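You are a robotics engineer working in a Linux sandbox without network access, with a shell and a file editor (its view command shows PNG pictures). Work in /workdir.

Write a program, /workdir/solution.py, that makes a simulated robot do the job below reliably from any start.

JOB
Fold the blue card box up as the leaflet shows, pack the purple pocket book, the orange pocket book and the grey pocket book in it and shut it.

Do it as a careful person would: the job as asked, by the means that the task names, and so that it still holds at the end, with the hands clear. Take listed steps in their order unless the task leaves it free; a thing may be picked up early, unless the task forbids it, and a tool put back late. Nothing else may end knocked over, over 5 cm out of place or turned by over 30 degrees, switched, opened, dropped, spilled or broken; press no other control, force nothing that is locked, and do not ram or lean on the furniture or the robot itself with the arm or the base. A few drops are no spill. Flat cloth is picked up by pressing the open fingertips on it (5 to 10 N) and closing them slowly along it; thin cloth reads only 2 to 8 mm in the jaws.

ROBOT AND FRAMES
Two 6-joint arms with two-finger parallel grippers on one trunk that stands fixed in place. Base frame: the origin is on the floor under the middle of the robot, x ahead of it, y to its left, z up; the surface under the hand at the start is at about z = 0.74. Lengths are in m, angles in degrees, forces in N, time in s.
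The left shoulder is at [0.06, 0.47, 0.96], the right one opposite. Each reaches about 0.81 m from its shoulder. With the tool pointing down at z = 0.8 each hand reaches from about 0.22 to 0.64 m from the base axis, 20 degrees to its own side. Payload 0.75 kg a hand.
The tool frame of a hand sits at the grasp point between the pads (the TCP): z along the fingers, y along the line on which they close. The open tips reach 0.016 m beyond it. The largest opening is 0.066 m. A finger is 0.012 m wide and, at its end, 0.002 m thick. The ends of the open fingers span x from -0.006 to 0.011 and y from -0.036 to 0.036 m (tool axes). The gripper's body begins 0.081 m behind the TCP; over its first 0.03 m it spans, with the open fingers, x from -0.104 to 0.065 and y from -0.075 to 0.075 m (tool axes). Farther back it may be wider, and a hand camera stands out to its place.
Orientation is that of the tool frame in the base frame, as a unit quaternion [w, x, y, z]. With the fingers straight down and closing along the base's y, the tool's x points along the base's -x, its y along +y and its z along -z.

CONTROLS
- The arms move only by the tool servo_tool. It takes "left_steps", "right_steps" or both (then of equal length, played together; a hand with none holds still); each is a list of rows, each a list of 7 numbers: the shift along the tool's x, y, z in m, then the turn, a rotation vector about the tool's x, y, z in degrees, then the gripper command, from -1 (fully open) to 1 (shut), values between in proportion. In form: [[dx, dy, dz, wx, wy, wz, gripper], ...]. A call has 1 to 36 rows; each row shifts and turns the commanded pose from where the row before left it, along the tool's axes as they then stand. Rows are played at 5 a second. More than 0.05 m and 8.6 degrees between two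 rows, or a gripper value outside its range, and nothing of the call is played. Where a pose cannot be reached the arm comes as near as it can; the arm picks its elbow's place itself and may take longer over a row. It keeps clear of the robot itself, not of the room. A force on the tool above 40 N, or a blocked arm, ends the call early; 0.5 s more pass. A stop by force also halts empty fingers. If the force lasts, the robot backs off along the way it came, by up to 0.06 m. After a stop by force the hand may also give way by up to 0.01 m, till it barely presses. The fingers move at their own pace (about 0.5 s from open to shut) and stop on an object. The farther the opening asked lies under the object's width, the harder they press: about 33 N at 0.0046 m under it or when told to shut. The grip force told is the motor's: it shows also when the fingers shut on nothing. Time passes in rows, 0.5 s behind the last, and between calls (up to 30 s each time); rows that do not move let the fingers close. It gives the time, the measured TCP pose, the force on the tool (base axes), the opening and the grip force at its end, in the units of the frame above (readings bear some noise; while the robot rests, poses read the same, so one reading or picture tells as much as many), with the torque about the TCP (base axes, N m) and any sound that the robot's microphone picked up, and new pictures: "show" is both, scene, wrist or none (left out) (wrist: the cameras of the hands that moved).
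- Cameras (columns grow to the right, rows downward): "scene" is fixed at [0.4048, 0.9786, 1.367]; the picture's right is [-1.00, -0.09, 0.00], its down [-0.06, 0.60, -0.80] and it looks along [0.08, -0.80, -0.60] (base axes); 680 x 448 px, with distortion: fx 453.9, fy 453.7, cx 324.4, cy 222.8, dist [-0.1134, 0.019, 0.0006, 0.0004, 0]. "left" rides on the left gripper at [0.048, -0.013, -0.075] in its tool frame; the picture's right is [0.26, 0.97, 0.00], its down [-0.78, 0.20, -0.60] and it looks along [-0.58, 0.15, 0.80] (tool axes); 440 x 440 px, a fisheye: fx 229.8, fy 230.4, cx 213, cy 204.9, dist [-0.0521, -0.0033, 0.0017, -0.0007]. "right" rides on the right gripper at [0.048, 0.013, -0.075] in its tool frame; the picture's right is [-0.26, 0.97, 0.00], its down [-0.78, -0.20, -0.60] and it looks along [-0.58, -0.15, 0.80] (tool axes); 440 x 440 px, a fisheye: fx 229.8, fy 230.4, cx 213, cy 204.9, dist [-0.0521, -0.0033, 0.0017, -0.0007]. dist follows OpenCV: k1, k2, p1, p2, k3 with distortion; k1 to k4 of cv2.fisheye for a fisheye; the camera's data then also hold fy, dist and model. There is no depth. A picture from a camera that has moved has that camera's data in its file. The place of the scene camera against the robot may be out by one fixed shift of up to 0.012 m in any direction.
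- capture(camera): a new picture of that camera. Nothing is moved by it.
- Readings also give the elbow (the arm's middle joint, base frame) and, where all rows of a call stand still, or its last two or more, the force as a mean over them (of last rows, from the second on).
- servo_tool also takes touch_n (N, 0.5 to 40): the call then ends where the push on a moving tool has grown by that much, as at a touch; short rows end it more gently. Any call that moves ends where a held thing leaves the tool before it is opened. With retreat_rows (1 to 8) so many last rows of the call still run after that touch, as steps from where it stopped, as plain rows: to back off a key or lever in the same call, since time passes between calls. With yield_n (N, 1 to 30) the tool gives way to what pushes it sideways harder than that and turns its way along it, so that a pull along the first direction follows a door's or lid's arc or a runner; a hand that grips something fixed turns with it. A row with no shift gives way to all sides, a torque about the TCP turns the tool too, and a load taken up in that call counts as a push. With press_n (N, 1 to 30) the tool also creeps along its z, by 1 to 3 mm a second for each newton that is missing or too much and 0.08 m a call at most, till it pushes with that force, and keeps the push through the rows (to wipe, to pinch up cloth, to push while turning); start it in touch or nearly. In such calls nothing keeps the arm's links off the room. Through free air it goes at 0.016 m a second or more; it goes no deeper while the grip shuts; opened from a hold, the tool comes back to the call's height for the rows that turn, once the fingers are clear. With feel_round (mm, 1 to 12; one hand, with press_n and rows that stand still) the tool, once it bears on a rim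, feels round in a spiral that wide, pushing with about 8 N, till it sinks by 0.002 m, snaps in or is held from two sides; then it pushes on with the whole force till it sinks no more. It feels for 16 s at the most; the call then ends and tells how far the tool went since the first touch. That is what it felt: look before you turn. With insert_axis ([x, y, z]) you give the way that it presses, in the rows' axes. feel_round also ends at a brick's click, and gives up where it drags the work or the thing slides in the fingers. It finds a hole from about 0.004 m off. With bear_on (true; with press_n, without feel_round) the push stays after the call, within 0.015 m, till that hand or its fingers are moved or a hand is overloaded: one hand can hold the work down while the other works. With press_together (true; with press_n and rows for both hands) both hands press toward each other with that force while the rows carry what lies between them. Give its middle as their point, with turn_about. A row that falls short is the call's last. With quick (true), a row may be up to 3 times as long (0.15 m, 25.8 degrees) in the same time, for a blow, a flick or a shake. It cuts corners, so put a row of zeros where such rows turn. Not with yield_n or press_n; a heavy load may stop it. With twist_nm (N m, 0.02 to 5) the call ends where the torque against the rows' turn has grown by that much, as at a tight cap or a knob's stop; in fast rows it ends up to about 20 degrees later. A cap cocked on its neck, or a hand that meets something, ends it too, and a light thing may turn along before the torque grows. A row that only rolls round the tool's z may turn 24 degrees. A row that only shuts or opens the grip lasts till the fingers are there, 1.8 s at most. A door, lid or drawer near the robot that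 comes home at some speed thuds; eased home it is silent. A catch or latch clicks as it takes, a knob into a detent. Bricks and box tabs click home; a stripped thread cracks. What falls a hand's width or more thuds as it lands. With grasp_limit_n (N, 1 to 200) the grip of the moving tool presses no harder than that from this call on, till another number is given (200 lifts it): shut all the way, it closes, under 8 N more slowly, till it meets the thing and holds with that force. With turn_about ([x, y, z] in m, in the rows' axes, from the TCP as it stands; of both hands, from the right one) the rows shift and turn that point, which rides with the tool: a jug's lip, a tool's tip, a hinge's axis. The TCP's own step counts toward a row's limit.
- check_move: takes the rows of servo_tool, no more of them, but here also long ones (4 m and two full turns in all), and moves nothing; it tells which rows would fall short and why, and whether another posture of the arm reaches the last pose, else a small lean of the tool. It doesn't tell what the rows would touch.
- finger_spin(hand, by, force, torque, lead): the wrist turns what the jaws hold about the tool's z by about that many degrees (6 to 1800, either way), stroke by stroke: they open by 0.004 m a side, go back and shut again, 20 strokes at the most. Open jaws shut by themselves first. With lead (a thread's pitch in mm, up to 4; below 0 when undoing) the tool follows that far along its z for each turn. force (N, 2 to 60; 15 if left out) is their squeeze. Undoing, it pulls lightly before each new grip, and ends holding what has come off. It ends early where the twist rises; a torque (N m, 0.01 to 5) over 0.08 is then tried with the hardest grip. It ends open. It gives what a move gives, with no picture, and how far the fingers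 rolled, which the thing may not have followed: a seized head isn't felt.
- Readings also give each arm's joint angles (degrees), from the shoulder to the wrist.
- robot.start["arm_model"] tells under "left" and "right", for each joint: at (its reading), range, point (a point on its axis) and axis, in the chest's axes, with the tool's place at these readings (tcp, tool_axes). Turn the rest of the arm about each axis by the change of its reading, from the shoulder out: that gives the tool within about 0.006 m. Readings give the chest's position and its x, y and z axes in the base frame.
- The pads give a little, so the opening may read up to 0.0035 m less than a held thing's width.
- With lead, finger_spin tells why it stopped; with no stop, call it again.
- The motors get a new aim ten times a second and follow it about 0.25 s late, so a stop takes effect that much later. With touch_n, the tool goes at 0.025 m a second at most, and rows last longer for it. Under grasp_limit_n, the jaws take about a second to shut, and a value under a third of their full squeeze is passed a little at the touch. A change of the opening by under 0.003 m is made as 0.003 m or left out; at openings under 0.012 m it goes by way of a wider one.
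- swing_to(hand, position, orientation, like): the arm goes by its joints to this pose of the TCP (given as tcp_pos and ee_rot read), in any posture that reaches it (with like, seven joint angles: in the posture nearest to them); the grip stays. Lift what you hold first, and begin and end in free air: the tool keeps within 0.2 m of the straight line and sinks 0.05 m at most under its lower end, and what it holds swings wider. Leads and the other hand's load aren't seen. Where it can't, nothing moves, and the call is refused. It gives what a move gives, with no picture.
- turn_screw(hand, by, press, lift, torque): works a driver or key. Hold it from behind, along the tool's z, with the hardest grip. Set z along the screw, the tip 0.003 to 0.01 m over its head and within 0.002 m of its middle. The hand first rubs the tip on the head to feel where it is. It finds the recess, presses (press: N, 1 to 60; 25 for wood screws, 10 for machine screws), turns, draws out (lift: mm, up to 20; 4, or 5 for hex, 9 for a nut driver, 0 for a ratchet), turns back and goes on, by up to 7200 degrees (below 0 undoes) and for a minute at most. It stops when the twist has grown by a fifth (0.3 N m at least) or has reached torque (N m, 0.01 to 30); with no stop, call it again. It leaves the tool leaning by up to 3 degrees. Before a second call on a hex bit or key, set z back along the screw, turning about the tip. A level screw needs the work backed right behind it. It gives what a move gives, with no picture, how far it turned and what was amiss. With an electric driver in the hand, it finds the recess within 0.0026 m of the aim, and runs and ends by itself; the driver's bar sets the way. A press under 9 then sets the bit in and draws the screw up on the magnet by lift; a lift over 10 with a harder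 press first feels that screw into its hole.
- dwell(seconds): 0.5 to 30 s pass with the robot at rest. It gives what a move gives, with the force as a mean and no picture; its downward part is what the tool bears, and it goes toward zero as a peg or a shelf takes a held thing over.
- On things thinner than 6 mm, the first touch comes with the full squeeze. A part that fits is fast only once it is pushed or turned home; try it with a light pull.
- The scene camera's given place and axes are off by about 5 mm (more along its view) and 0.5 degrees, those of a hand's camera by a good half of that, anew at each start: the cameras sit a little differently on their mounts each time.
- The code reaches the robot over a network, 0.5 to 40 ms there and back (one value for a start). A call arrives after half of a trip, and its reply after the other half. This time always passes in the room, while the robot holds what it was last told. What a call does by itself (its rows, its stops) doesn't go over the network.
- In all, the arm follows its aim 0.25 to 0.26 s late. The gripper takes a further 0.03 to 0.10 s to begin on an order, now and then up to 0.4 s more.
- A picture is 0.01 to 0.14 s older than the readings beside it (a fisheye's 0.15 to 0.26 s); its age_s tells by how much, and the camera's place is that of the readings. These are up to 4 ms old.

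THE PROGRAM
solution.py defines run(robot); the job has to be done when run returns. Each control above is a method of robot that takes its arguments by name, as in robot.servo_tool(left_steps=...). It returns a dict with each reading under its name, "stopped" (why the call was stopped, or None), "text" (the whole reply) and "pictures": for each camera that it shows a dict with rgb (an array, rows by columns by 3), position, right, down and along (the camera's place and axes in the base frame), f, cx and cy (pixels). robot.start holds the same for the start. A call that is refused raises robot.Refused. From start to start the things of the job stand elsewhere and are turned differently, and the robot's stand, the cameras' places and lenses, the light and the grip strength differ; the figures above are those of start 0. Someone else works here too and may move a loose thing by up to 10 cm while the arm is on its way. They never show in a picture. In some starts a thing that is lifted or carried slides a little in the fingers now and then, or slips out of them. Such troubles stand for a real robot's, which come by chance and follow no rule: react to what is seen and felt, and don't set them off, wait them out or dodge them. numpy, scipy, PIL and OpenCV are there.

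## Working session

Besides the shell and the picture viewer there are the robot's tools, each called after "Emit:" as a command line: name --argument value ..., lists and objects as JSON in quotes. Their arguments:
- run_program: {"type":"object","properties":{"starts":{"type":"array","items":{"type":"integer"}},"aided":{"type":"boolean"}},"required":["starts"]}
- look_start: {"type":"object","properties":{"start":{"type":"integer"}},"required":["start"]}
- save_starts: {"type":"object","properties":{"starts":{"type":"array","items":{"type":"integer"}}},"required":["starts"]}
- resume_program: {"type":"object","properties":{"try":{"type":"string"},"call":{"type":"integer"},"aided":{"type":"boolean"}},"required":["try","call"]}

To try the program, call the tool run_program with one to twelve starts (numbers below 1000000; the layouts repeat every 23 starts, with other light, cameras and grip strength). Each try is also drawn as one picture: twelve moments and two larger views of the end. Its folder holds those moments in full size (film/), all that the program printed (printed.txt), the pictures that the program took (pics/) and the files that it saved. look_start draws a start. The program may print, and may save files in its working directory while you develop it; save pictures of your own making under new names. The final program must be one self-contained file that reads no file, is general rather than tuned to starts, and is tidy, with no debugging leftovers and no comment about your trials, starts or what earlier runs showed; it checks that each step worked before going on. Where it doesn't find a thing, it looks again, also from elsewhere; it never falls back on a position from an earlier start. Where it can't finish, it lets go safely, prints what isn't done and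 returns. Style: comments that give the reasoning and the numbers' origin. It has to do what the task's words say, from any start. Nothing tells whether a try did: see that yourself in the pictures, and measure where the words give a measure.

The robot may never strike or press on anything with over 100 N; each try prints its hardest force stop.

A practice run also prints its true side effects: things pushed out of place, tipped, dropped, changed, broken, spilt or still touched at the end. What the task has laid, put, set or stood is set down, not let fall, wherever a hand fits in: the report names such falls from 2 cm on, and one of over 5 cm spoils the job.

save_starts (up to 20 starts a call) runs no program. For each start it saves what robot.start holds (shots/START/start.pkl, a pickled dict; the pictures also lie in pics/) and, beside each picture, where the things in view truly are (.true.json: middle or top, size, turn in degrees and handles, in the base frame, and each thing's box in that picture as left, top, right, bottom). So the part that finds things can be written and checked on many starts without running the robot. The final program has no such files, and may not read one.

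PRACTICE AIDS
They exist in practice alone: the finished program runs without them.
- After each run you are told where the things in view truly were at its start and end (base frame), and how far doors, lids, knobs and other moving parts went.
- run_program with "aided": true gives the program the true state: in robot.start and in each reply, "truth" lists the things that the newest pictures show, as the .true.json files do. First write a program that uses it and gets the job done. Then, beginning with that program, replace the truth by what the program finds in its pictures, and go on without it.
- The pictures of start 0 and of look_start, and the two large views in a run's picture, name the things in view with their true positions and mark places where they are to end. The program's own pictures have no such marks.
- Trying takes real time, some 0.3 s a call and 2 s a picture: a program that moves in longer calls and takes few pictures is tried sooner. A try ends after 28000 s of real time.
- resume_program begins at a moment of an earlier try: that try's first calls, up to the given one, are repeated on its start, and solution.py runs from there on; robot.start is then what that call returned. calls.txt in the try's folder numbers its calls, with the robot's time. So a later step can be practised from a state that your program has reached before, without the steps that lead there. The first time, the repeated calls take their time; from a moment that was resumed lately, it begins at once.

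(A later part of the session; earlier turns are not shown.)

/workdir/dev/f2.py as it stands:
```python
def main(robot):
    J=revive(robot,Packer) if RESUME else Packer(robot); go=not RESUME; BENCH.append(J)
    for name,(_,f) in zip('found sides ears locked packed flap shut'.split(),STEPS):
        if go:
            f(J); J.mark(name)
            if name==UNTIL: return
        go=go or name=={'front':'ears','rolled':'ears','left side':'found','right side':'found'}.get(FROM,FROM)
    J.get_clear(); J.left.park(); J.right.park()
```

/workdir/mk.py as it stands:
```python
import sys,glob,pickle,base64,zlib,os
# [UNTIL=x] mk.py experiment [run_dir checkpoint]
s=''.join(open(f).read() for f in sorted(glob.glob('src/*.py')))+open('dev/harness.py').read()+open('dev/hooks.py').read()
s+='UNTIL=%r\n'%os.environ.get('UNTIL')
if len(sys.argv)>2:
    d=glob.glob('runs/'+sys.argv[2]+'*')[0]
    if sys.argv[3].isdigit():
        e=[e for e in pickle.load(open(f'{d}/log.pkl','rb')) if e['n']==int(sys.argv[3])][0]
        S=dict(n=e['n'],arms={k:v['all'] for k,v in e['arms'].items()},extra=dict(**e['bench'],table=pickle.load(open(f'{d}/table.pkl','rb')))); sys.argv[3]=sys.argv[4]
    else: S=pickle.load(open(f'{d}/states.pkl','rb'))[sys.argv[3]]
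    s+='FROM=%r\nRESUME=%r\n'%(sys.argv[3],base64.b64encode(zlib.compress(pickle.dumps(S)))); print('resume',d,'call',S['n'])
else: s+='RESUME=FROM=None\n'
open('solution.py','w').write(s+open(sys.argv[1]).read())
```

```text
truly, at the start (base frame, m): blue card box middle [0.442, 0.271, 0.741], turned -84.0 degrees; purple pocket book middle [0.506, 0.022, 0.748], turned 116.0 degrees; blue card box inside top [0.444, 0.271, 0.743], turned -84.0 degrees; orange pocket book middle [0.348, -0.025, 0.748], turned 118.0 degrees; grey pocket book middle [0.581, -0.19, 0.748], turned 175.0 degrees; letter i block middle [0.338, -0.141, 0.752], turned -76.0 degrees; blue card box front wall middle [0.355, 0.262, 0.741], turned to -0.0 degrees (shut 90.0, open 0.0); blue card box wall top middle [0.327, 0.259, 0.741], turned to -0.0 degrees (shut 90.0, open 0.0); blue card box inner wall middle [0.301, 0.256, 0.741], turned to -0.0 degrees (shut 90.0, open 0.0); blue card box back wall middle [0.53, 0.28, 0.741], turned to -0.0 degrees (shut 90.0, open 0.0); blue card box left side middle [0.429, 0.401, 0.741], turned to 0.0 degrees (shut 90.0, open 0.0); blue card box left front ear middle [0.339, 0.391, 0.741], turned to -0.0 degrees (shut 90.0, open 0.0); blue card box right side middle [0.456, 0.141, 0.741], turned to 0.0 degrees (shut 90.0, open 0.0); blue card box right front ear middle [0.367, 0.132, 0.741], turned to -0.0 degrees (shut 90.0, open 0.0); blue card box left back ear middle [0.516, 0.41, 0.741], turned to 0.0 degrees (shut 90.0, open 0.0); blue card box right back ear middle [0.543, 0.15, 0.741], turned to 0.0 degrees (shut 90.0, open 0.0)
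truly, at the end (base frame, m): blue card box inside top [0.351, 0.207, 0.743], turned -75.0 degrees; blue card box left lid wing middle [0.329, 0.306, 0.77], turned to 90.5 degrees (shut 90.0, open 0.0); blue card box left side middle [0.323, 0.309, 0.766], turned to 89.9 degrees (shut 90.0, open 0.0); blue card box lid middle [0.356, 0.208, 0.787], turned to 94.5 degrees (shut 90.0, open 0.0); blue card box wall top middle [0.291, 0.191, 0.789], turned to 92.9 degrees (shut 90.0, open 0.0); blue card box lid flap middle [0.299, 0.193, 0.766], turned to 85.1 degrees (shut 90.0, open 0.0); blue card box inner wall middle [0.294, 0.192, 0.766], turned to 86.2 degrees (shut 90.0, open 0.0); blue card box front wall middle [0.287, 0.19, 0.766], turned to 89.4 degrees (shut 90.0, open 0.0); blue card box back wall middle [0.413, 0.223, 0.766], turned to 87.5 degrees (shut 90.0, open 0.0); letter i block middle [0.338, -0.141, 0.752], turned -76.0 degrees
truly, parts that move: blue card box front wall turns from 90 (shut) to 0 (open) degrees: -0 at the start, -0.1 to 90.6 on the way, 89.4 at the end; blue card box wall top turns from 90 (shut) to 0 (open) degrees: -0 at the start, -0 to 143.5 on the way, 92.9 at the end; blue card box inner wall turns from 90 (shut) to 0 (open) degrees: -0 at the start, -1.1 to 109.1 on the way, 86.2 at the end; blue card box back wall turns from 90 (shut) to 0 (open) degrees: -0 at the start, -0.6 to 90.5 on the way, 87.5 at the end; blue card box left side turns from 90 (shut) to 0 (open) degrees: 0 at the start, 0 to 154 on the way, 89.9 at the end; blue card box left front ear turns from 90 (shut) to 0 (open) degrees: -0 at the start, -55.7 to 151 on the way, 89.6 at the end; blue card box right side turns from 90 (shut) to 0 (open)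 degrees: 0 at the start, 0 to 158.4 on the way, 89.6 at the end; blue card box right front ear turns from 90 (shut) to 0 (open) degrees: -0 at the start, -70.4 to 151.9 on the way, 89.6 at the end

start 90: the program ran to its end; ended at 1760 s after 1033 calls; force stops 0; side effects: none; picture: runs/096_start90/film.png
truly, at the start (base frame, m): blue card box middle [0.499, 0.335, 0.741], turned 107.0 degrees; purple pocket book middle [0.458, -0.039, 0.748], turned 88.0 degrees; blue card box inside top [0.497, 0.335, 0.743], turned 107.0 degrees; orange pocket book middle [0.578, 0.107, 0.748], turned 177.0 degrees; grey pocket book middle [0.358, -0.144, 0.748], turned 144.0 degrees; blue card box back wall middle [0.414, 0.309, 0.741], turned to -0.0 degrees (shut 90.0, open 0.0); blue card box right side middle [0.461, 0.46, 0.741], turned to 0.0 degrees (shut 90.0, open 0.0); blue card box right back ear middle [0.377, 0.435, 0.741], turned to 0.0 degrees (shut 90.0, open 0.0); blue card box lid middle [0.335, 0.286, 0.741], turned to 0.0 degrees (shut 90.0, open 0.0); blue card box front wall middle [0.583, 0.361, 0.741], turned to -0.0 degrees (shut 90.0, open 0.0); letter i block middle [0.282, 0.027, 0.752], turned -88.0 degrees; blue card box right lid wing middle [0.297, 0.399, 0.741], turned to 0.0 degrees (shut 90.0, open 0.0); blue card box wall top middle [0.609, 0.368, 0.741], turned to -0.0 degrees (shut 90.0, open 0.0); blue card box right front ear middle [0.547, 0.486, 0.741], turned to -0.0 degrees (shut 90.0, open 0.0); blue card box left side middle [0.536, 0.21, 0.741], turned to 0.0 degrees (shut 90.0, open 0.0); blue card box left back ear middle [0.452, 0.185, 0.741], turned to 0.0 degrees (shut 90.0, open 0.0)
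truly, at the end (base frame, m): blue card box inside top [0.338, 0.21, 0.743], turned -71.0 degrees; blue card box left lid wing middle [0.308, 0.308, 0.769], turned to 90.8 degrees (shut 90.0, open 0.0); blue card box left side middle [0.302, 0.311, 0.766], turned to 90.4 degrees (shut 90.0, open 0.0); blue card box lid middle [0.343, 0.212, 0.787], turned to 94.6 degrees (shut 90.0, open 0.0); blue card box wall top middle [0.279, 0.19, 0.789], turned to 94.5 degrees (shut 90.0, open 0.0); blue card box back wall middle [0.398, 0.231, 0.766], turned to 87.5 degrees (shut 90.0, open 0.0); blue card box lid flap middle [0.286, 0.193, 0.765], turned to 85.0 degrees (shut 90.0, open 0.0); blue card box inner wall middle [0.282, 0.191, 0.765], turned to 84.8 degrees (shut 90.0, open 0.0); blue card box front wall middle [0.275, 0.189, 0.766], turned to 89.4 degrees (shut 90.0, open 0.0); iron type frame middle [0.546, -0.305, 0.75], turned -97.0 degrees
truly, parts that move: blue card box back wall turns from 90 (shut) to 0 (open) degrees: -0 at the start, -0.8 to 90.5 on the way, 87.5 at the end; blue card box right side turns from 90 (shut) to 0 (open) degrees: 0 at the start, 0 to 157.3 on the way, 91 at the end; blue card box right back ear turns from 90 (shut) to 0 (open) degrees: 0 at the start, -67.1 to 149.1 on the way, 89.5 at the end; blue card box lid turns from 90 (shut) to 0 (open) degrees: 0 at the start, 0 to 94.6 on the way, 94.6 at the end; blue card box front wall turns from 90 (shut) to 0 (open) degrees: -0 at the start, -0.6 to 90.7 on the way, 89.4 at the end; blue card box right lid wing turns from 90 (shut) to 0 (open) degrees: 0 at the start, 0 to 158.5 on the way, 91 at the end; blue card box wall top turns from 90 (shut) to 0 (open) degrees: -0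 at the start, -0 to 138.2 on the way, 94.5 at the end; blue card box right front ear turns from 90 (shut) to 0 (open) degrees: -0 at the start, -67.2 to 150.7 on the way, 89.6 at the end

start 91: the program ran to its end; ended at 1809 s after 1058 calls; force stops 1, the hardest at 40 N; side effects: none; picture: runs/096_start91/film.png
truly, at the start (base frame, m): blue card box middle [0.397, 0.185, 0.741], turned -86.0 degrees; purple pocket book middle [0.469, -0.091, 0.748], turned -103.0 degrees; blue card box inside top [0.398, 0.185, 0.743], turned -86.0 degrees; orange pocket book middle [0.344, -0.14, 0.748], turned 75.0 degrees; grey pocket book middle [0.592, -0.212, 0.748], turned -157.0 degrees; letter i block middle [0.262, -0.199, 0.752], turned -87.0 degrees; blue card box right front ear middle [0.315, 0.049, 0.741], turned to -0.0 degrees (shut 90.0, open 0.0); blue card box right side middle [0.405, 0.055, 0.741], turned to 0.0 degrees (shut 90.0, open 0.0); blue card box inner wall middle [0.254, 0.176, 0.741], turned to -0.0 degrees (shut 90.0, open 0.0); blue card box wall top middle [0.281, 0.178, 0.741], turned to -0.0 degrees (shut 90.0, open 0.0); blue card box front wall middle [0.308, 0.179, 0.741], turned to -0.0 degrees (shut 90.0, open 0.0); blue card box right back ear middle [0.492, 0.06, 0.741], turned to 0.0 degrees (shut 90.0, open 0.0); letter r block middle [0.485, -0.374, 0.752], turned -95.0 degrees; blue card box left front ear middle [0.298, 0.31, 0.741], turned to -0.0 degrees (shut 90.0, open 0.0); blue card box right lid wing middle [0.578, 0.077, 0.741], turned to 0.0 degrees (shut 90.0, open 0.0); blue card box back wall middle [0.485, 0.191, 0.741], turned to -0.0 degrees (shut 90.0, open 0.0)
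truly, at the end (base frame, m): blue card box middle [0.341, 0.217, 0.741], turned -76.0 degrees; blue card box inside top [0.343, 0.217, 0.743], turned -76.0 degrees; blue card box left side middle [0.315, 0.32, 0.766], turned to 90.6 degrees (shut 90.0, open 0.0); blue card box left lid wing middle [0.322, 0.316, 0.769], turned to 92.0 degrees (shut 90.0, open 0.0); letter r block middle [0.485, -0.374, 0.752], turned -95.0 degrees; blue card box lid middle [0.348, 0.218, 0.786], turned to 95.4 degrees (shut 90.0, open 0.0); blue card box wall top middle [0.282, 0.202, 0.789], turned to 94.8 degrees (shut 90.0, open 0.0); iron type frame middle [0.529, -0.529, 0.75], turned -96.0 degrees; blue card box inner wall middle [0.286, 0.203, 0.765], turned to 84.3 degrees (shut 90.0, open 0.0); blue card box lid flap middle [0.29, 0.204, 0.764], turned to 84.2 degrees (shut 90.0, open 0.0); blue card box front wall middle [0.279, 0.201, 0.766], turned to 89.4 degrees (shut 90.0, open 0.0); blue card box back wall middle [0.404, 0.233, 0.766], turned to 87.6 degrees (shut 90.0, open 0.0); letter i block middle [0.262, -0.199, 0.752], turned -87.0 degrees; star block middle [0.554, -0.381, 0.752], turned -94.0 degrees; letter i block middle [0.624, -0.388, 0.752], turned -95.0 degrees
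truly, parts that move: blue card box right front ear turns from 90 (shut) to 0 (open) degrees: -0 at the start, -68.8 to 148.2 on the way, 89.6 at the end; blue card box right side turns from 90 (shut) to 0 (open) degrees: 0 at the start, 0 to 158 on the way, 91 at the end; blue card box inner wall turns from 90 (shut) to 0 (open) degrees: -0 at the start, -1.1 to 108.4 on the way, 84.3 at the end; blue card box wall top turns from 90 (shut) to 0 (open) degrees: -0 at the start, -0 to 159.4 on the way, 94.8 at the end; blue card box front wall turns from 90 (shut) to 0 (open) degrees: -0 at the start, -5.5 to 91.3 on the way, 89.4 at the end; blue card box right back ear turns from 90 (shut) to 0 (open) degrees: 0 at the start, -68.7 to 152.9 on the way, 89.5 at the end; blue card box left front ear turns from 90 (shut) to 0 (open) degrees: -0 at the start, -69.1 to 150.3 on the way, 89.6 at the end; blue card box right lid wing turns from 90 (shut) to 0 (open) degrees: 0 at the start, 0 to 153.4 on the way, 88.6 at the end
```

```bash
cd /workdir && python3 - <<'E'
import glob,cv2,numpy as np
d='runs/096_start80'
P=sorted(glob.glob(d+'/pics/*_left.png'),key=lambda p:int(p.split('/')[-1].split('_')[0]))
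print([int(p.split('/')[-1].split('_')[0]) for p in P[-32:]])
ims=[]
for p in [P[i] for i in (-28,-27,-26,-25,-24,-22,-16,-1)]:
    im=cv2.imread(p)[:380]; cv2.putText(im,p.split('/')[-1][:4],(5,25),0,0.9,(255,255,255),2); ims.append(im)
cv2.imwrite('v/a.png',cv2.resize(np.vstack([np.hstack(ims[:4]),np.hstack(ims[4:])]),None,fx=.75,fy=.75,interpolation=cv2.INTER_AREA))
E
cat mock.py
```

```text
[879, 893, 896, 936, 950, 953, 969, 984, 1009, 1026, 1046, 1063, 1085, 1107, 1131, 1149, 1167, 1185, 1206, 1224, 1248, 1266, 1290, 1314, 1338, 1357, 1384, 1403, 1422, 1440, 1460, 1478]
# kinematic dry run: no physics, no pictures
exec(open('L.py').read())
import sys
exec(open('dev/hooks.py').read()); RESUME=FROM=UNTIL=None; exec(open(sys.argv[1]).read())
Arm.lag=lambda self,q,h=0: np.zeros(6)
class Mock:
    def __init__(s,i):
        s.start=dict(start(i)); s.i=i; s.t=0; s.warn=[]; s.calls=0; s.pics=0
    def servo_tool(s,**kw):
        s.calls+=1; r=dict(stopped=None,text='heard: click, click')
        for n in ('left','right'):
            if n+'_steps' not in kw: continue
            arm=s.link.arms[n]; q=arm.reading(); T=arm.forward(q); rows=kw[n+'_steps']; assert 0<len(rows)<=36; s.t+=len(rows)/5+.5
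            for row in rows:
                T=T@pose(rot(row[3:6]),np.array(row[:3])*1000); q=arm.joints(T,q); hand=apply(T,HAND_POINTS)
                bad=[k for k,b in dict(limit=(q<JOINT_MIN).any() or (q>JOINT_MAX).any(),stand=np.maximum(hand[:,0]-172,hand[:,2]-838).min()<0,table=hand[40:,2].min()<745,sing=abs(q[4])<5,thing=s.hits(T,(1-row[6])*33)).items() if b]
                if bad:
                    w=n[0]+':'+bad[0]+'@'+'/'.join(f.name for f in traceback.extract_stack()[-9:-4] if f.name not in('<lambda>','attempt','main'))
                    if w not in s.warn: s.warn.append(w)
            o=(1-rows[-1][6])*33; st=[f.name for f in traceback.extract_stack()]
            if kw.get('grasp_limit_n') in (7,9) or abs(o-56)<1e-3: o+=8
            if o<1: o=53 if 'carry' in st else 8.3 if 'roll' in st or 'slide' in st or 'seat_tabs' in st else 2
            r.update({n+'_grasp_force':0,n+'_joint angles':np.insert(q,2,0),n+'_tcp_pos':T[:3,3]/1000,n+'_opening':o/1000})
        return r
    def hits(s,T,o):
        p=apply(T,np.vstack([finger(-1,o),finger(1,o)])); p=p[p[:,2]<TABLE+27]
        if not len(p) or 'carry' in [f.name for f in traceback.extract_stack()]: return False
        return any((np.abs(apply(inverse(B),p)[:,:2])<BOOK[:2]/2+2).all(1).any() for B in s.J.books.values())
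    def dwell(s,seconds): s.t+=seconds; return dict(text='',stopped=None)
def look(self): self.link.robot.pics+=1; self.link.robot.t+=1; return self
Arm.look=look
def find_things(self):
    r=self.link.robot; r.link=self.link; r.J=self; T=truth0(r.i); P=lambda t:on_table(*np.array(t['centre'][:2])*1000,t['yaw'])
    place=P(T['box']); self.box=Box(place); r.books={c:P(T[c+' pocket book']) for c in PACKING_ORDER}
    self.use(self.left).park()
    for a in (self.left,self.right): self.survey(self.use(a),place)
    self.find_books(PACKING_ORDER)
    t=self.table=Table.__new__(Table); t.free=np.zeros((534,267),np.uint8); o=apply(place,np.c_[OUTLINE,0*OUTLINE[:,0]])
    t.paint(t.free,np.array([(x,y) for x in (min(215,o[:,0].min()),o[:,0].max()+40) for y in (-650,o[:,1].max())]),1,0)
    for k,v in T.items():
        if 'block' in k: t.paint(t.free,apply(P(v),BOOK_CORNERS*.6),0,5)
    t.lay_out(t.free,place,r.books.values())
STEPS=(("find",find_things),)+STEPS[1:]
find_cut_edge=lambda *a:88
match_blank=lambda c,*a:(1,None); fit_blank=lambda *a:(0,0,0)
match_box=lambda c,box,*a:(box,1+box.angles['lid']/1000); fit_box=lambda c,box,*a:(box,99)
def find_book(c,colour,frame,reach):
    B=c.link.robot.books[colour]; J=c.link.robot.J
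    return (J.whereabouts(colour) if J.table else B),0.9
Bench.check_box=Bench.check_book=Bench.rep=lambda *a,**k:None
Bench.mark=lambda s,n:say(n)
for i in (list(map(int,sys.argv[2:])) or range(23)):
    r=Mock(i); OUT.clear(); t0=time.time(); err=''
    try: main(r)
    except Failed as e: err='FAILED '+str(e)+' '+'/'.join(f.name for f in traceback.extract_tb(sys.exc_info()[2])[2:])
    out=' '.join(w[1][:2]+w[2][0] if w[1]=='carry' else '>'+','.join(str(round(float(x))) for x in re.findall(r'-?[\d.]+',' '.join(w[2:]))) if w[1]=='slide' else w[1][:3] for w in map(str.split,OUT) if w[1] not in PACKING_ORDER+('SOUND',))
    out=re.sub('fou |sid |inn |fro |rol |loc cal cal cal ','',out)
    print(i,'%ds c%d'%(r.t,time.time()-t0),out,*r.warn,err,flush=True)
```

View /workdir/v/a.png

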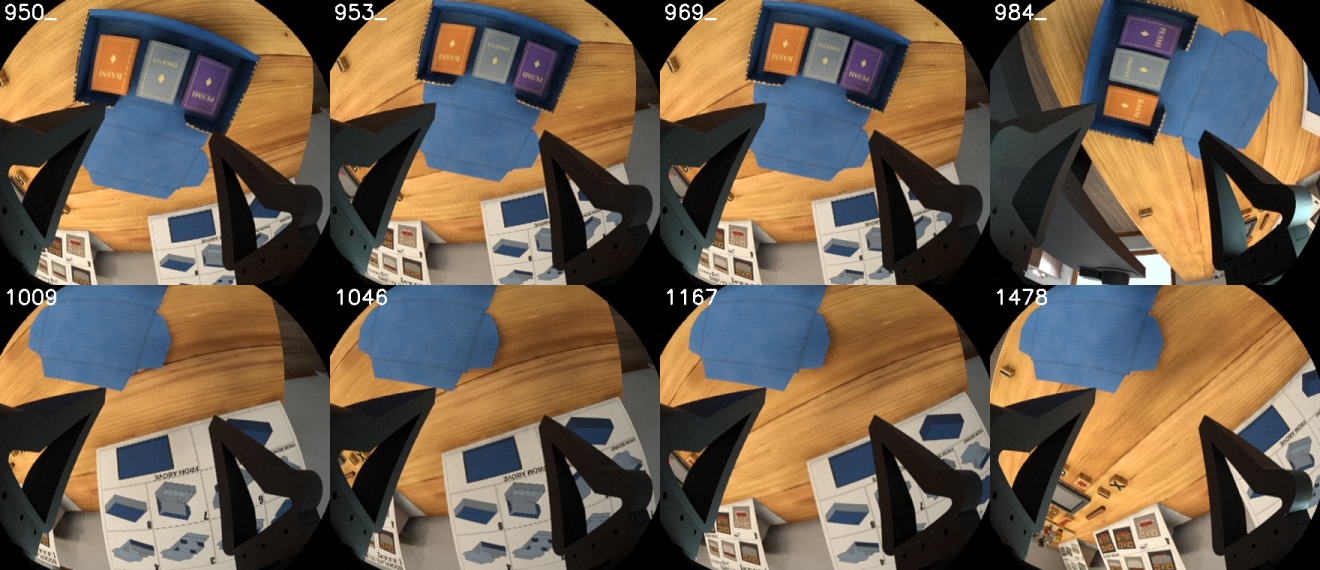

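```bash
cd /workdir && UNTIL=flap python3 mk.py dev/f2.py; cat sl.py tr.py
```

```text
# sl.py glob: flat strokes, ok (+) or slipped (-)
import sys,glob,re
for d in sorted(glob.glob('runs/'+sys.argv[1])):
    out=[]; L=open(d+'/out.txt').read().split('\n')
    for i,l in enumerate(L):
        m=re.match(r'#(\d+) ([a-z ]+) (-[\d.]+) o=([\d.]+) O=.*open ([\d.]+)',l)
        if m: out.append(''.join(w[0] for w in m[2].split())+('+' if float(m[5])>=57.5 else '-'+m[1]))
    print(d[5:],*out)
# tr.py run name from to: fingertips in the true crease frame
exec(open('L.py').read()); exec(open('dev/hooks.py').read()); import sys
d=glob.glob('runs/'+sys.argv[1])[0]; LOG=pickle.load(open(d+'/log.pkl','rb')); link=R(); link.reply={}
rng=[tuple(map(int,a.split('-'))) for a in sys.argv[3:]]
for e in LOG:
    link.reply={**link.reply,**e['r']}
    if any(a<=e['n']<=b for a,b in rng):
        arm=Arm.__new__(Arm); arm.__dict__.update(e['arms']['left']['all']); arm.link=link
        B=true_box(link,Box(np.eye(4))); C=B.place@(B.crease(sys.argv[2]) if sys.argv[2]!='-' else np.eye(4)); T=inverse(C)@arm.pose(); o=arm.gap()
        t=sorted([apply(T,TIP+(0,s*o/2,0)) for s in (-1,1)],key=lambda p:p[0] if sys.argv[2]!='-' else p[1])
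        print(e['n'],np.round(t[0],1),np.round(t[1],1),'o%.1f'%o,link.reply['left_grasp_force'],np.round(C[:3,:3].T@link.reply['left_contact_force']),np.round(C[:3,:3].T@link.reply['left_torque'],2),B.angles.get(sys.argv[2]) or [round(B.angles[k]) for k in ('front wall','wall top','inner wall')],tru(link)['box']['centre'][2])
```

Emit:
run_program --starts '[80,83]' --aided true

```text
start 80: the program ran to its end; ended at 1977 s after 1211 calls; force stops 0; side effects: none; picture: runs/097_start80/film.png
truly, at the start (base frame, m): blue card box middle [0.353, 0.349, 0.741], turned -107.0 degrees; purple pocket book middle [0.349, 0.001, 0.748], turned -69.0 degrees; blue card box inside top [0.355, 0.348, 0.743], turned -107.0 degrees; orange pocket book middle [0.529, 0.073, 0.748], turned -164.0 degrees; grey pocket book middle [0.424, -0.194, 0.748], turned -90.0 degrees; blue card box back wall middle [0.438, 0.323, 0.741], turned to -0.0 degrees (shut 90.0, open 0.0); blue card box right side middle [0.316, 0.223, 0.741], turned to 0.0 degrees (shut 90.0, open 0.0); blue card box front wall middle [0.269, 0.374, 0.741], turned to -0.0 degrees (shut 90.0, open 0.0); blue card box right back ear middle [0.4, 0.199, 0.741], turned to 0.0 degrees (shut 90.0, open 0.0); blue card box wall top middle [0.242, 0.382, 0.741], turned to -0.0 degrees (shut 90.0, open 0.0); blue card box right front ear middle [0.23, 0.249, 0.741], turned to -0.0 degrees (shut 90.0, open 0.0); blue card box lid middle [0.517, 0.3, 0.741], turned to -0.0 degrees (shut 90.0, open 0.0); blue card box inner wall middle [0.217, 0.389, 0.741], turned to -0.0 degrees (shut 90.0, open 0.0); blue card box left side middle [0.391, 0.474, 0.741], turned to 0.0 degrees (shut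 90.0, open 0.0); blue card box right lid wing middle [0.486, 0.184, 0.741], turned to 0.0 degrees (shut 90.0, open 0.0); blue card box left back ear middle [0.475, 0.449, 0.741], turned to 0.0 degrees (shut 90.0, open 0.0)
truly, at the end (base frame, m): blue card box middle [0.28, 0.235, 0.741], turned -87.0 degrees; purple pocket book middle [0.293, 0.292, 0.751], turned -87.0 degrees; blue card box inside top [0.281, 0.235, 0.743], turned -87.0 degrees; orange pocket book middle [0.291, 0.173, 0.751], turned -87.0 degrees; grey pocket book middle [0.289, 0.236, 0.751], turned 93.0 degrees; blue card box lid flap middle [0.519, 0.249, 0.759], turned to 60.0 degrees (shut 90.0, open 0.0); blue card box lid middle [0.451, 0.245, 0.741], turned to -0.0 degrees (shut 90.0, open 0.0); blue card box right lid wing middle [0.459, 0.143, 0.759], turned to 89.0 degrees (shut 90.0, open 0.0); blue card box right back ear middle [0.346, 0.159, 0.766], turned to 87.1 degrees (shut 90.0, open 0.0); blue card box back wall middle [0.368, 0.24, 0.741], turned to 0.0 degrees (shut 90.0, open 0.0); blue card box left lid wing middle [0.448, 0.346, 0.759], turned to 92.9 degrees (shut 90.0, open 0.0); blue card box left back ear middle [0.337, 0.318, 0.765], turned to 88.2 degrees (shut 90.0, open 0.0); blue card box right side middle [0.286, 0.129, 0.766], turned to 89.6 degrees (shut 90.0, open 0.0); blue card box left side middle [0.274, 0.341, 0.766], turned to 90.7 degrees (shut 90.0, open 0.0); blue card box wall top middle [0.219, 0.232, 0.789], turned to 93.3 degrees (shut 90.0, open 0.0); blue card box inner wall middle [0.223, 0.232, 0.766], turned to 85.8 degrees (shut 90.0, open 0.0)
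truly, parts that move: blue card box back wall turns from 90 (shut) to 0 (open) degrees: -0 at the start, -0.6 to 1.2 on the way, 0 at the end; blue card box right side turns from 90 (shut) to 0 (open) degrees: 0 at the start, 0 to 159.2 on the way, 89.6 at the end; blue card box front wall turns from 90 (shut) to 0 (open) degrees: -0 at the start, -0.1 to 90.5 on the way, 89.4 at the end; blue card box right back ear turns from 90 (shut) to 0 (open) degrees: 0 at the start, -73.1 to 150.9 on the way, 87.1 at the end; blue card box wall top turns from 90 (shut) to 0 (open) degrees: -0 at the start, -0 to 140.9 on the way, 93.3 at the end; blue card box right front ear turns from 90 (shut) to 0 (open) degrees: -0 at the start, -73.2 to 151.1 on the way, 89.6 at the end; blue card box lid turns from 90 (shut) to 0 (open) degrees: -0 at the start, -0 to 0.3 on the way, -0 at the end; blue card box inner wall turns from 90 (shut) to 0 (open) degrees: -0 at the start, -1.1 to 109.7 on the way, 85.8 at the end

start 83: the program ran to its end; ended at 1792 s after 1066 calls; force stops 0; side effects: none; picture: runs/097_start83/film.png
truly, at the start (base frame, m): blue card box middle [0.425, 0.301, 0.741], turned 73.0 degrees; purple pocket book middle [0.338, 0.038, 0.748], turned 99.0 degrees; blue card box inside top [0.424, 0.301, 0.743], turned 73.0 degrees; orange pocket book middle [0.564, -0.091, 0.748], turned -144.0 degrees; grey pocket book middle [0.414, -0.266, 0.748], turned 4.0 degrees; blue card box front wall middle [0.51, 0.276, 0.741], turned to -0.0 degrees (shut 90.0, open 0.0); blue card box back wall middle [0.341, 0.326, 0.741], turned to -0.0 degrees (shut 90.0, open 0.0); blue card box wall top middle [0.536, 0.268, 0.741], turned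 to -0.0 degrees (shut 90.0, open 0.0); blue card box right side middle [0.462, 0.426, 0.741], turned to 0.0 degrees (shut 90.0, open 0.0); blue card box left side middle [0.388, 0.176, 0.741], turned to 0.0 degrees (shut 90.0, open 0.0); blue card box inner wall middle [0.562, 0.26, 0.741], turned to -0.0 degrees (shut 90.0, open 0.0); blue card box right back ear middle [0.378, 0.451, 0.741], turned to 0.0 degrees (shut 90.0, open 0.0); blue card box right front ear middle [0.549, 0.4, 0.741], turned to -0.0 degrees (shut 90.0, open 0.0); blue card box left back ear middle [0.304, 0.201, 0.741], turned to 0.0 degrees (shut 90.0, open 0.0); blue card box left front ear middle [0.474, 0.15, 0.741], turned to -0.0 degrees (shut 90.0, open 0.0); blue card box lid middle [0.261, 0.35, 0.741], turned to -0.0 degrees (shut 90.0, open 0.0)
truly, at the end (base frame, m): blue card box middle [0.29, 0.203, 0.741], turned -55.0 degrees; purple pocket book middle [0.263, 0.254, 0.751], turned -54.0 degrees; blue card box inside top [0.292, 0.204, 0.743], turned -55.0 degrees; orange pocket book middle [0.331, 0.16, 0.751], turned -54.0 degrees; grey pocket book middle [0.294, 0.207, 0.751], turned -55.0 degrees; blue card box lid middle [0.43, 0.301, 0.741], turned to -0.0 degrees (shut 90.0, open 0.0); blue card box lid flap middle [0.488, 0.341, 0.758], turned to 55.8 degrees (shut 90.0, open 0.0); blue card box right lid wing middle [0.491, 0.22, 0.759], turned to 94.3 degrees (shut 90.0, open 0.0); blue card box left lid wing middle [0.374, 0.386, 0.759], turned to 89.3 degrees (shut 90.0, open 0.0); blue card box back wall middle [0.363, 0.253, 0.741], turned to 0.0 degrees (shut 90.0, open 0.0); blue card box right back ear middle [0.387, 0.173, 0.765], turned to 87.3 degrees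 (shut 90.0, open 0.0); blue card box left back ear middle [0.296, 0.303, 0.765], turned to 87.1 degrees (shut 90.0, open 0.0); blue card box right side middle [0.351, 0.116, 0.766], turned to 90.4 degrees (shut 90.0, open 0.0); blue card box left side middle [0.229, 0.29, 0.766], turned to 90.7 degrees (shut 90.0, open 0.0); blue card box wall top middle [0.24, 0.168, 0.789], turned to 94.1 degrees (shut 90.0, open 0.0); blue card box inner wall middle [0.244, 0.17, 0.765], turned to 85.0 degrees (shut 90.0, open 0.0)
truly, parts that move: blue card box front wall turns from 90 (shut) to 0 (open) degrees: -0 at the start, -0.1 to 90.5 on the way, 89.4 at the end; blue card box back wall turns from 90 (shut) to 0 (open) degrees: -0 at the start, -0.7 to 2.4 on the way, 0 at the end; blue card box wall top turns from 90 (shut) to 0 (open) degrees: -0 at the start, -0 to 140.6 on the way, 94.1 at the end; blue card box right side turns from 90 (shut) to 0 (open) degrees: 0 at the start, 0 to 157.9 on the way, 90.4 at the end; blue card box left side turns from 90 (shut) to 0 (open) degrees: 0 at the start, 0 to 158.9 on the way, 90.7 at the end; blue card box inner wall turns from 90 (shut) to 0 (open) degrees: -0 at the start, -1.3 to 109.2 on the way, 85 at the end; blue card box right back ear turns from 90 (shut) to 0 (open) degrees: 0 at the start, -68.8 to 151.8 on the way, 87.3 at the end; blue card box right front ear turns from 90 (shut) to 0 (open) degrees: -0 at the start, -68.9 to 151.3 on the way, 89.6 at the end
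```

```bash
cd /workdir && cp v/final_b.py solution.py; python3 sl.py '097*'; python3 sl.py '09[123]*' | sed -E 's/-[0-9]+/-/g'
```

```text
097_start80 ls-84 ls-101 ls+ rs-196 rs-217 rs+ wt-447 wt+ fw+ llw+ llw-934 llw-957 llw-975 llw-992 llw-1009 llw-1027 llw-1044 rlw+ lf+
097_start83 rs-81 rs+ ls+ ls-233 wt+ wt+ fw+ llw+ rlw-939 rlw-957 lf-1018 lf+
091_start24 ls+ rs- rs+ wt+ fw+ llw+ rlw- rlw- rlw+ lf- lf- lf+
091_start27 ls- ls- ls+ rs+ wt+ fw+ llw+ rlw+ lf+
091_start33 rs+ ls+ wt+ fw+ llw+ rlw+ lf+
091_start51 rs- rs- rs- rs+ ls- ls- ls- wt+ wt- wt+ fw- fw- llw- llw+ rlw+ lf+ lf- lf-
091_start60 rs+ ls- ls+ wt+ wt+ fw+ llw- llw- llw- llw- llw- llw+ rlw+ lf+
091_start64 ls- ls+ rs+ wt+ fw+ llw+ rlw+ lf- lf-
092_start48 ls- ls- ls- ls- ls+ rs+ wt+ wt+ fw+ llw+ llw- rlw+ lf+ lf-
092_start49
092_start52 ls+ ls- ls+ rs- rs+ wt+ fw+ llw- llw- llw+ rlw+ lf+
092_start53 ls- ls- ls- ls+ rs+ wt+ fw+ llw+ rlw+ lf+ lf+
092_start55 ls+ rs+ wt+ fw+ llw+ rlw+ lf+
092_start57 ls- ls+ rs- rs+ wt+ wt- wt- wt+ fw+
092_start59 ls- ls+ rs- rs+ wt- wt+ wt+ fw+ llw- llw- rlw+ rlw- lf+ lf+
092_start61 ls+ rs+ rs- rs- wt+ fw+
092_start62 ls+ rs+ wt+ wt+ fw+ llw- llw+ rlw- rlw+ lf+
092_start63 ls- ls- ls- ls- ls+ rs- rs- rs- wt+ fw+ llw+ llw- llw- llw- llw- rlw+ lf+ lf-
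092_start65 ls+ rs+ wt+ fw+ llw+ rlw- rlw+ lf+
092_start66 ls+ rs+ wt- wt+ fw+ llw+ llw- llw- llw- llw- llw- llw- llw- llw- rlw+ lf+
093_start49 ls+ rs+ wt+ fw+ llw+ rlw+ lf+
093_start57 ls- ls- ls- ls- ls+ ls- rs- rs+ wt- wt+ fw+ llw+ rlw+ lf+
093_start61 ls- ls- ls+ rs- rs+ wt+ fw+ llw- llw+ llw- rlw- rlw- rlw+ lf+
093_start67 rs- rs- rs- rs+ ls+ ls- wt+ fw+ llw+ llw- llw- llw- llw- llw- llw- llw- llw- llw+ rlw+ lf+
093_start68 ls- ls+ rs- rs+ wt- wt- wt+ fw+ llw+ rlw+ lf+ lf-
093_start69 ls+ rs+ wt+ fw+ llw+ rlw+ lf- lf+
```

```bash
cd /workdir && f(){ awk -F'[# ]' -v a=$2 -v b=$3 '$2>=a && $2<=b' runs/$1/out.txt | grep -v "over" | sed -E 's/LS=.* IW=[-0-9.]+//; s/left lid wing/W/; s/ tilt.*//; s/ +/ /g; s/tips//; s/, 0.74.\]/]/'; }; f 097_start80 895 1065 | cut -c1-150
```

```text
#901 met -0.6  [-25.9 -0.5 4.5] [40. -0.8 -1.1] open 66.1 0.0 F [ 2. -9. -3.] RW=0.5 | box [0.331, 0.271] -117
#909 W -1.7 o=65.5 O=61.9  [-26.1 1.4 1.2] [31.2 1.9 22.7] open 61.2 7.8 F [ 6. 9. 25.] LW=37.8 RW=0.5 | box [0.329, 0.27] -117
#910 W top 45 d=26 O=52.0  [-20.7 1.5 2.2] [ 6.5 1.2 28.8] open 38.1 0.0 F [ 5. 7. 16.] LW=25 RW=0.5 | box [0.329, 0.27] -117
#917 see 0.99 98 err [-2.1 -0.7] 0.1 wt-3 lw-24 LS=91.3 LFE=89.6 LBE=88.4 RBE=87.2 WT=93.2 LW=25 RW=0.5 | box [0.33, 0.268] -117
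#926 met -0.5  [-25.8 -1.4 4.8] [40. -1.8 -1.2] open 66.1 0.0 F [ 2. -11. -4.] LW=24.7 RW=0.5 | box [0.328, 0.267] -118
#934 W -1.7 o=63.7 O=60.3  [-21.7 0.1 1.1] [29.7 0.5 20.3] open 54.9 0.2 F [ 6. 4. 22.] LW=65.6 RW=0.5 | box [0.328, 0.267] -118
#941 see 0.99 113 err [-1.6 -0.8] 0.3 wt-3 lw-11 LS=91.3 LFE=89.6 LBE=88.4 RBE=87.2 WT=93.2 LW=14.1 RW=0.5 | box [0.328, 0.267] -118
#949 met -0.6  [-25.9 -2.1 5.6] [40. -2.6 -0.1] open 66.1 0.0 F [ 1. -6. -3.] LW=15.5 RW=0.5 | box [0.325, 0.265] -119
#957 W -1.7 o=65.1 O=61.5  [-24.9 0.1 1.3] [27.8 0.8 21. ] open 56.3 0.1 F [ 6. 4. 23.] LW=59.5 RW=0.5 | box [0.325, 0.265] -119
#964 see 0.99 114 err [-2.2 -1.6] 0.1 wt-3 lw-17 LS=91.3 LFE=89.6 LBE=88.4 RBE=87.2 WT=93.2 LW=18.2 RW=0.5 | box [0.325, 0.265] -119
#971 met -0.9  [-25.2 -2. 4.6] [40. -2.4 -1.3] open 65.5 0.5 F [ 2. -11. -3.] LW=19.9 RW=0.5 | box [0.323, 0.263] -120
#975 W -2.9 o=64.0 O=60.6  [-23.1 1.1 1.4] [28.3 1.2 20.7] open 54.9 0.0 F [ 5. 4. 24.] LW=61.9 RW=0.5 | box [0.321, 0.262] -120
#982 see 0.99 94 err [-2.4 -1.6] 0.2 wt-3 lw-26 LS=91.3 LFE=89.6 LBE=88.4 RBE=87.2 WT=93.2 LW=29.1 RW=0.5 | box [0.321, 0.262] -120
#988 met -0.7  [-25.8 -0. 4.5] [40. -0.3 -1.8] open 66.1 0.0 F [ 1. -10. -4.] LW=29.1 RW=0.5 | box [0.321, 0.262] -121
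#992 W -2.9 o=64.0 O=60.6  [-23.3 0.1 1.2] [27.8 0.6 20.4] open 54.6 0.0 F [ 5. 6. 24.] LW=70.4 RW=0.5 | box [0.32, 0.261] -121
#999 see 0.99 98 err [-2. -1.4] 0.2 wt-3 lw-29 LS=91.3 LFE=89.6 LBE=88.3 RBE=87.2 WT=93.2 LW=28.2 RW=0.5 | box [0.319, 0.261] -121
#1005 met -0.9  [-25.8 -1.2 4.1] [40. -1.5 -1.9] open 66.1 0.1 F [ 2. -11. -3.] LW=30 RW=0.5 | box [0.319, 0.261] -122
#1009 W -2.9 o=62.3 O=59.1  [-20.9 -0. 1.6] [31.1 0.8 21.2] open 55.6 0.0 F [ 6. 6. 24.] LW=67.9 RW=0.5 | box [0.317, 0.26] -122
#1016 see 0.99 97 err [-2. -1.] 0.1 wt-3 lw-29 LS=91.3 LFE=89.6 LBE=88.3 RBE=87.2 WT=93.2 LW=28.4 RW=0.5 | box [0.317, 0.26] -122
#1022 met -0.9  [-25.2 -2.5 5.4] [40. -2.5 -0.7] open 65.5 0.1 F [ 2. -10. -4.] LW=30.4 RW=0.5 | box [0.316, 0.26] -122
#1027 W -2.6 o=63.7 O=60.3  [-23.3 -0.4 1.2] [28.1 0.3 20.5] open 54.9 0.1 F [ 5. 3. 24.] LW=71.4 RW=0.5 | box [0.315, 0.259] -122
#1034 see 0.99 106 err [-1.7 -0.7] 0.3 wt-3 lw-50 LS=91.3 LFE=89.6 LBE=88.3 RBE=87.2 WT=93.3 LW=29.9 RW=0.5 | box [0.314, 0.259] -122
#1040 met -0.6  [-25.5 -1.7 4.5] [40. -1.9 -1.6] open 65.8 0.1 F [ 2. -8. -4.] LW=32.7 RW=0.5 | box [0.314, 0.258] -123
#1044 W -2.9 o=63.7 O=60.3  [-23.2 0. 1.4] [28.6 0.7 20.8] open 55.3 0.1 F [ 5. 4. 24.] LW=72.6 RW=0.5 | box [0.312, 0.258] -123
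#1051 see 0.99 115 err [-1. -1.1] 0.4 wt-3 lw-2 LS=91.3 LFE=89.6 LBE=88.3 RBE=87.2 WT=93.3 LW=34.7 RW=0.5 | box [0.312, 0.258] -123
#1061 W top 45 d=27 O=17.0  [-23.1 1.8 2. ] [-3. 1.7 22. ] open 28.3 0.1 F [ 5. 7. 23.] LW=114.4 RW=0.5 | box [0.312, 0.258] -123
#1062 closed g=156 end=12.5  [-22.9 1.7 1.8] [-15.2 1.6 9.5] open 10.9 0.0 F [ 2. 2. 20.] LW=150.3 RW=0.5 | box [0.312, 0.258] -123
```

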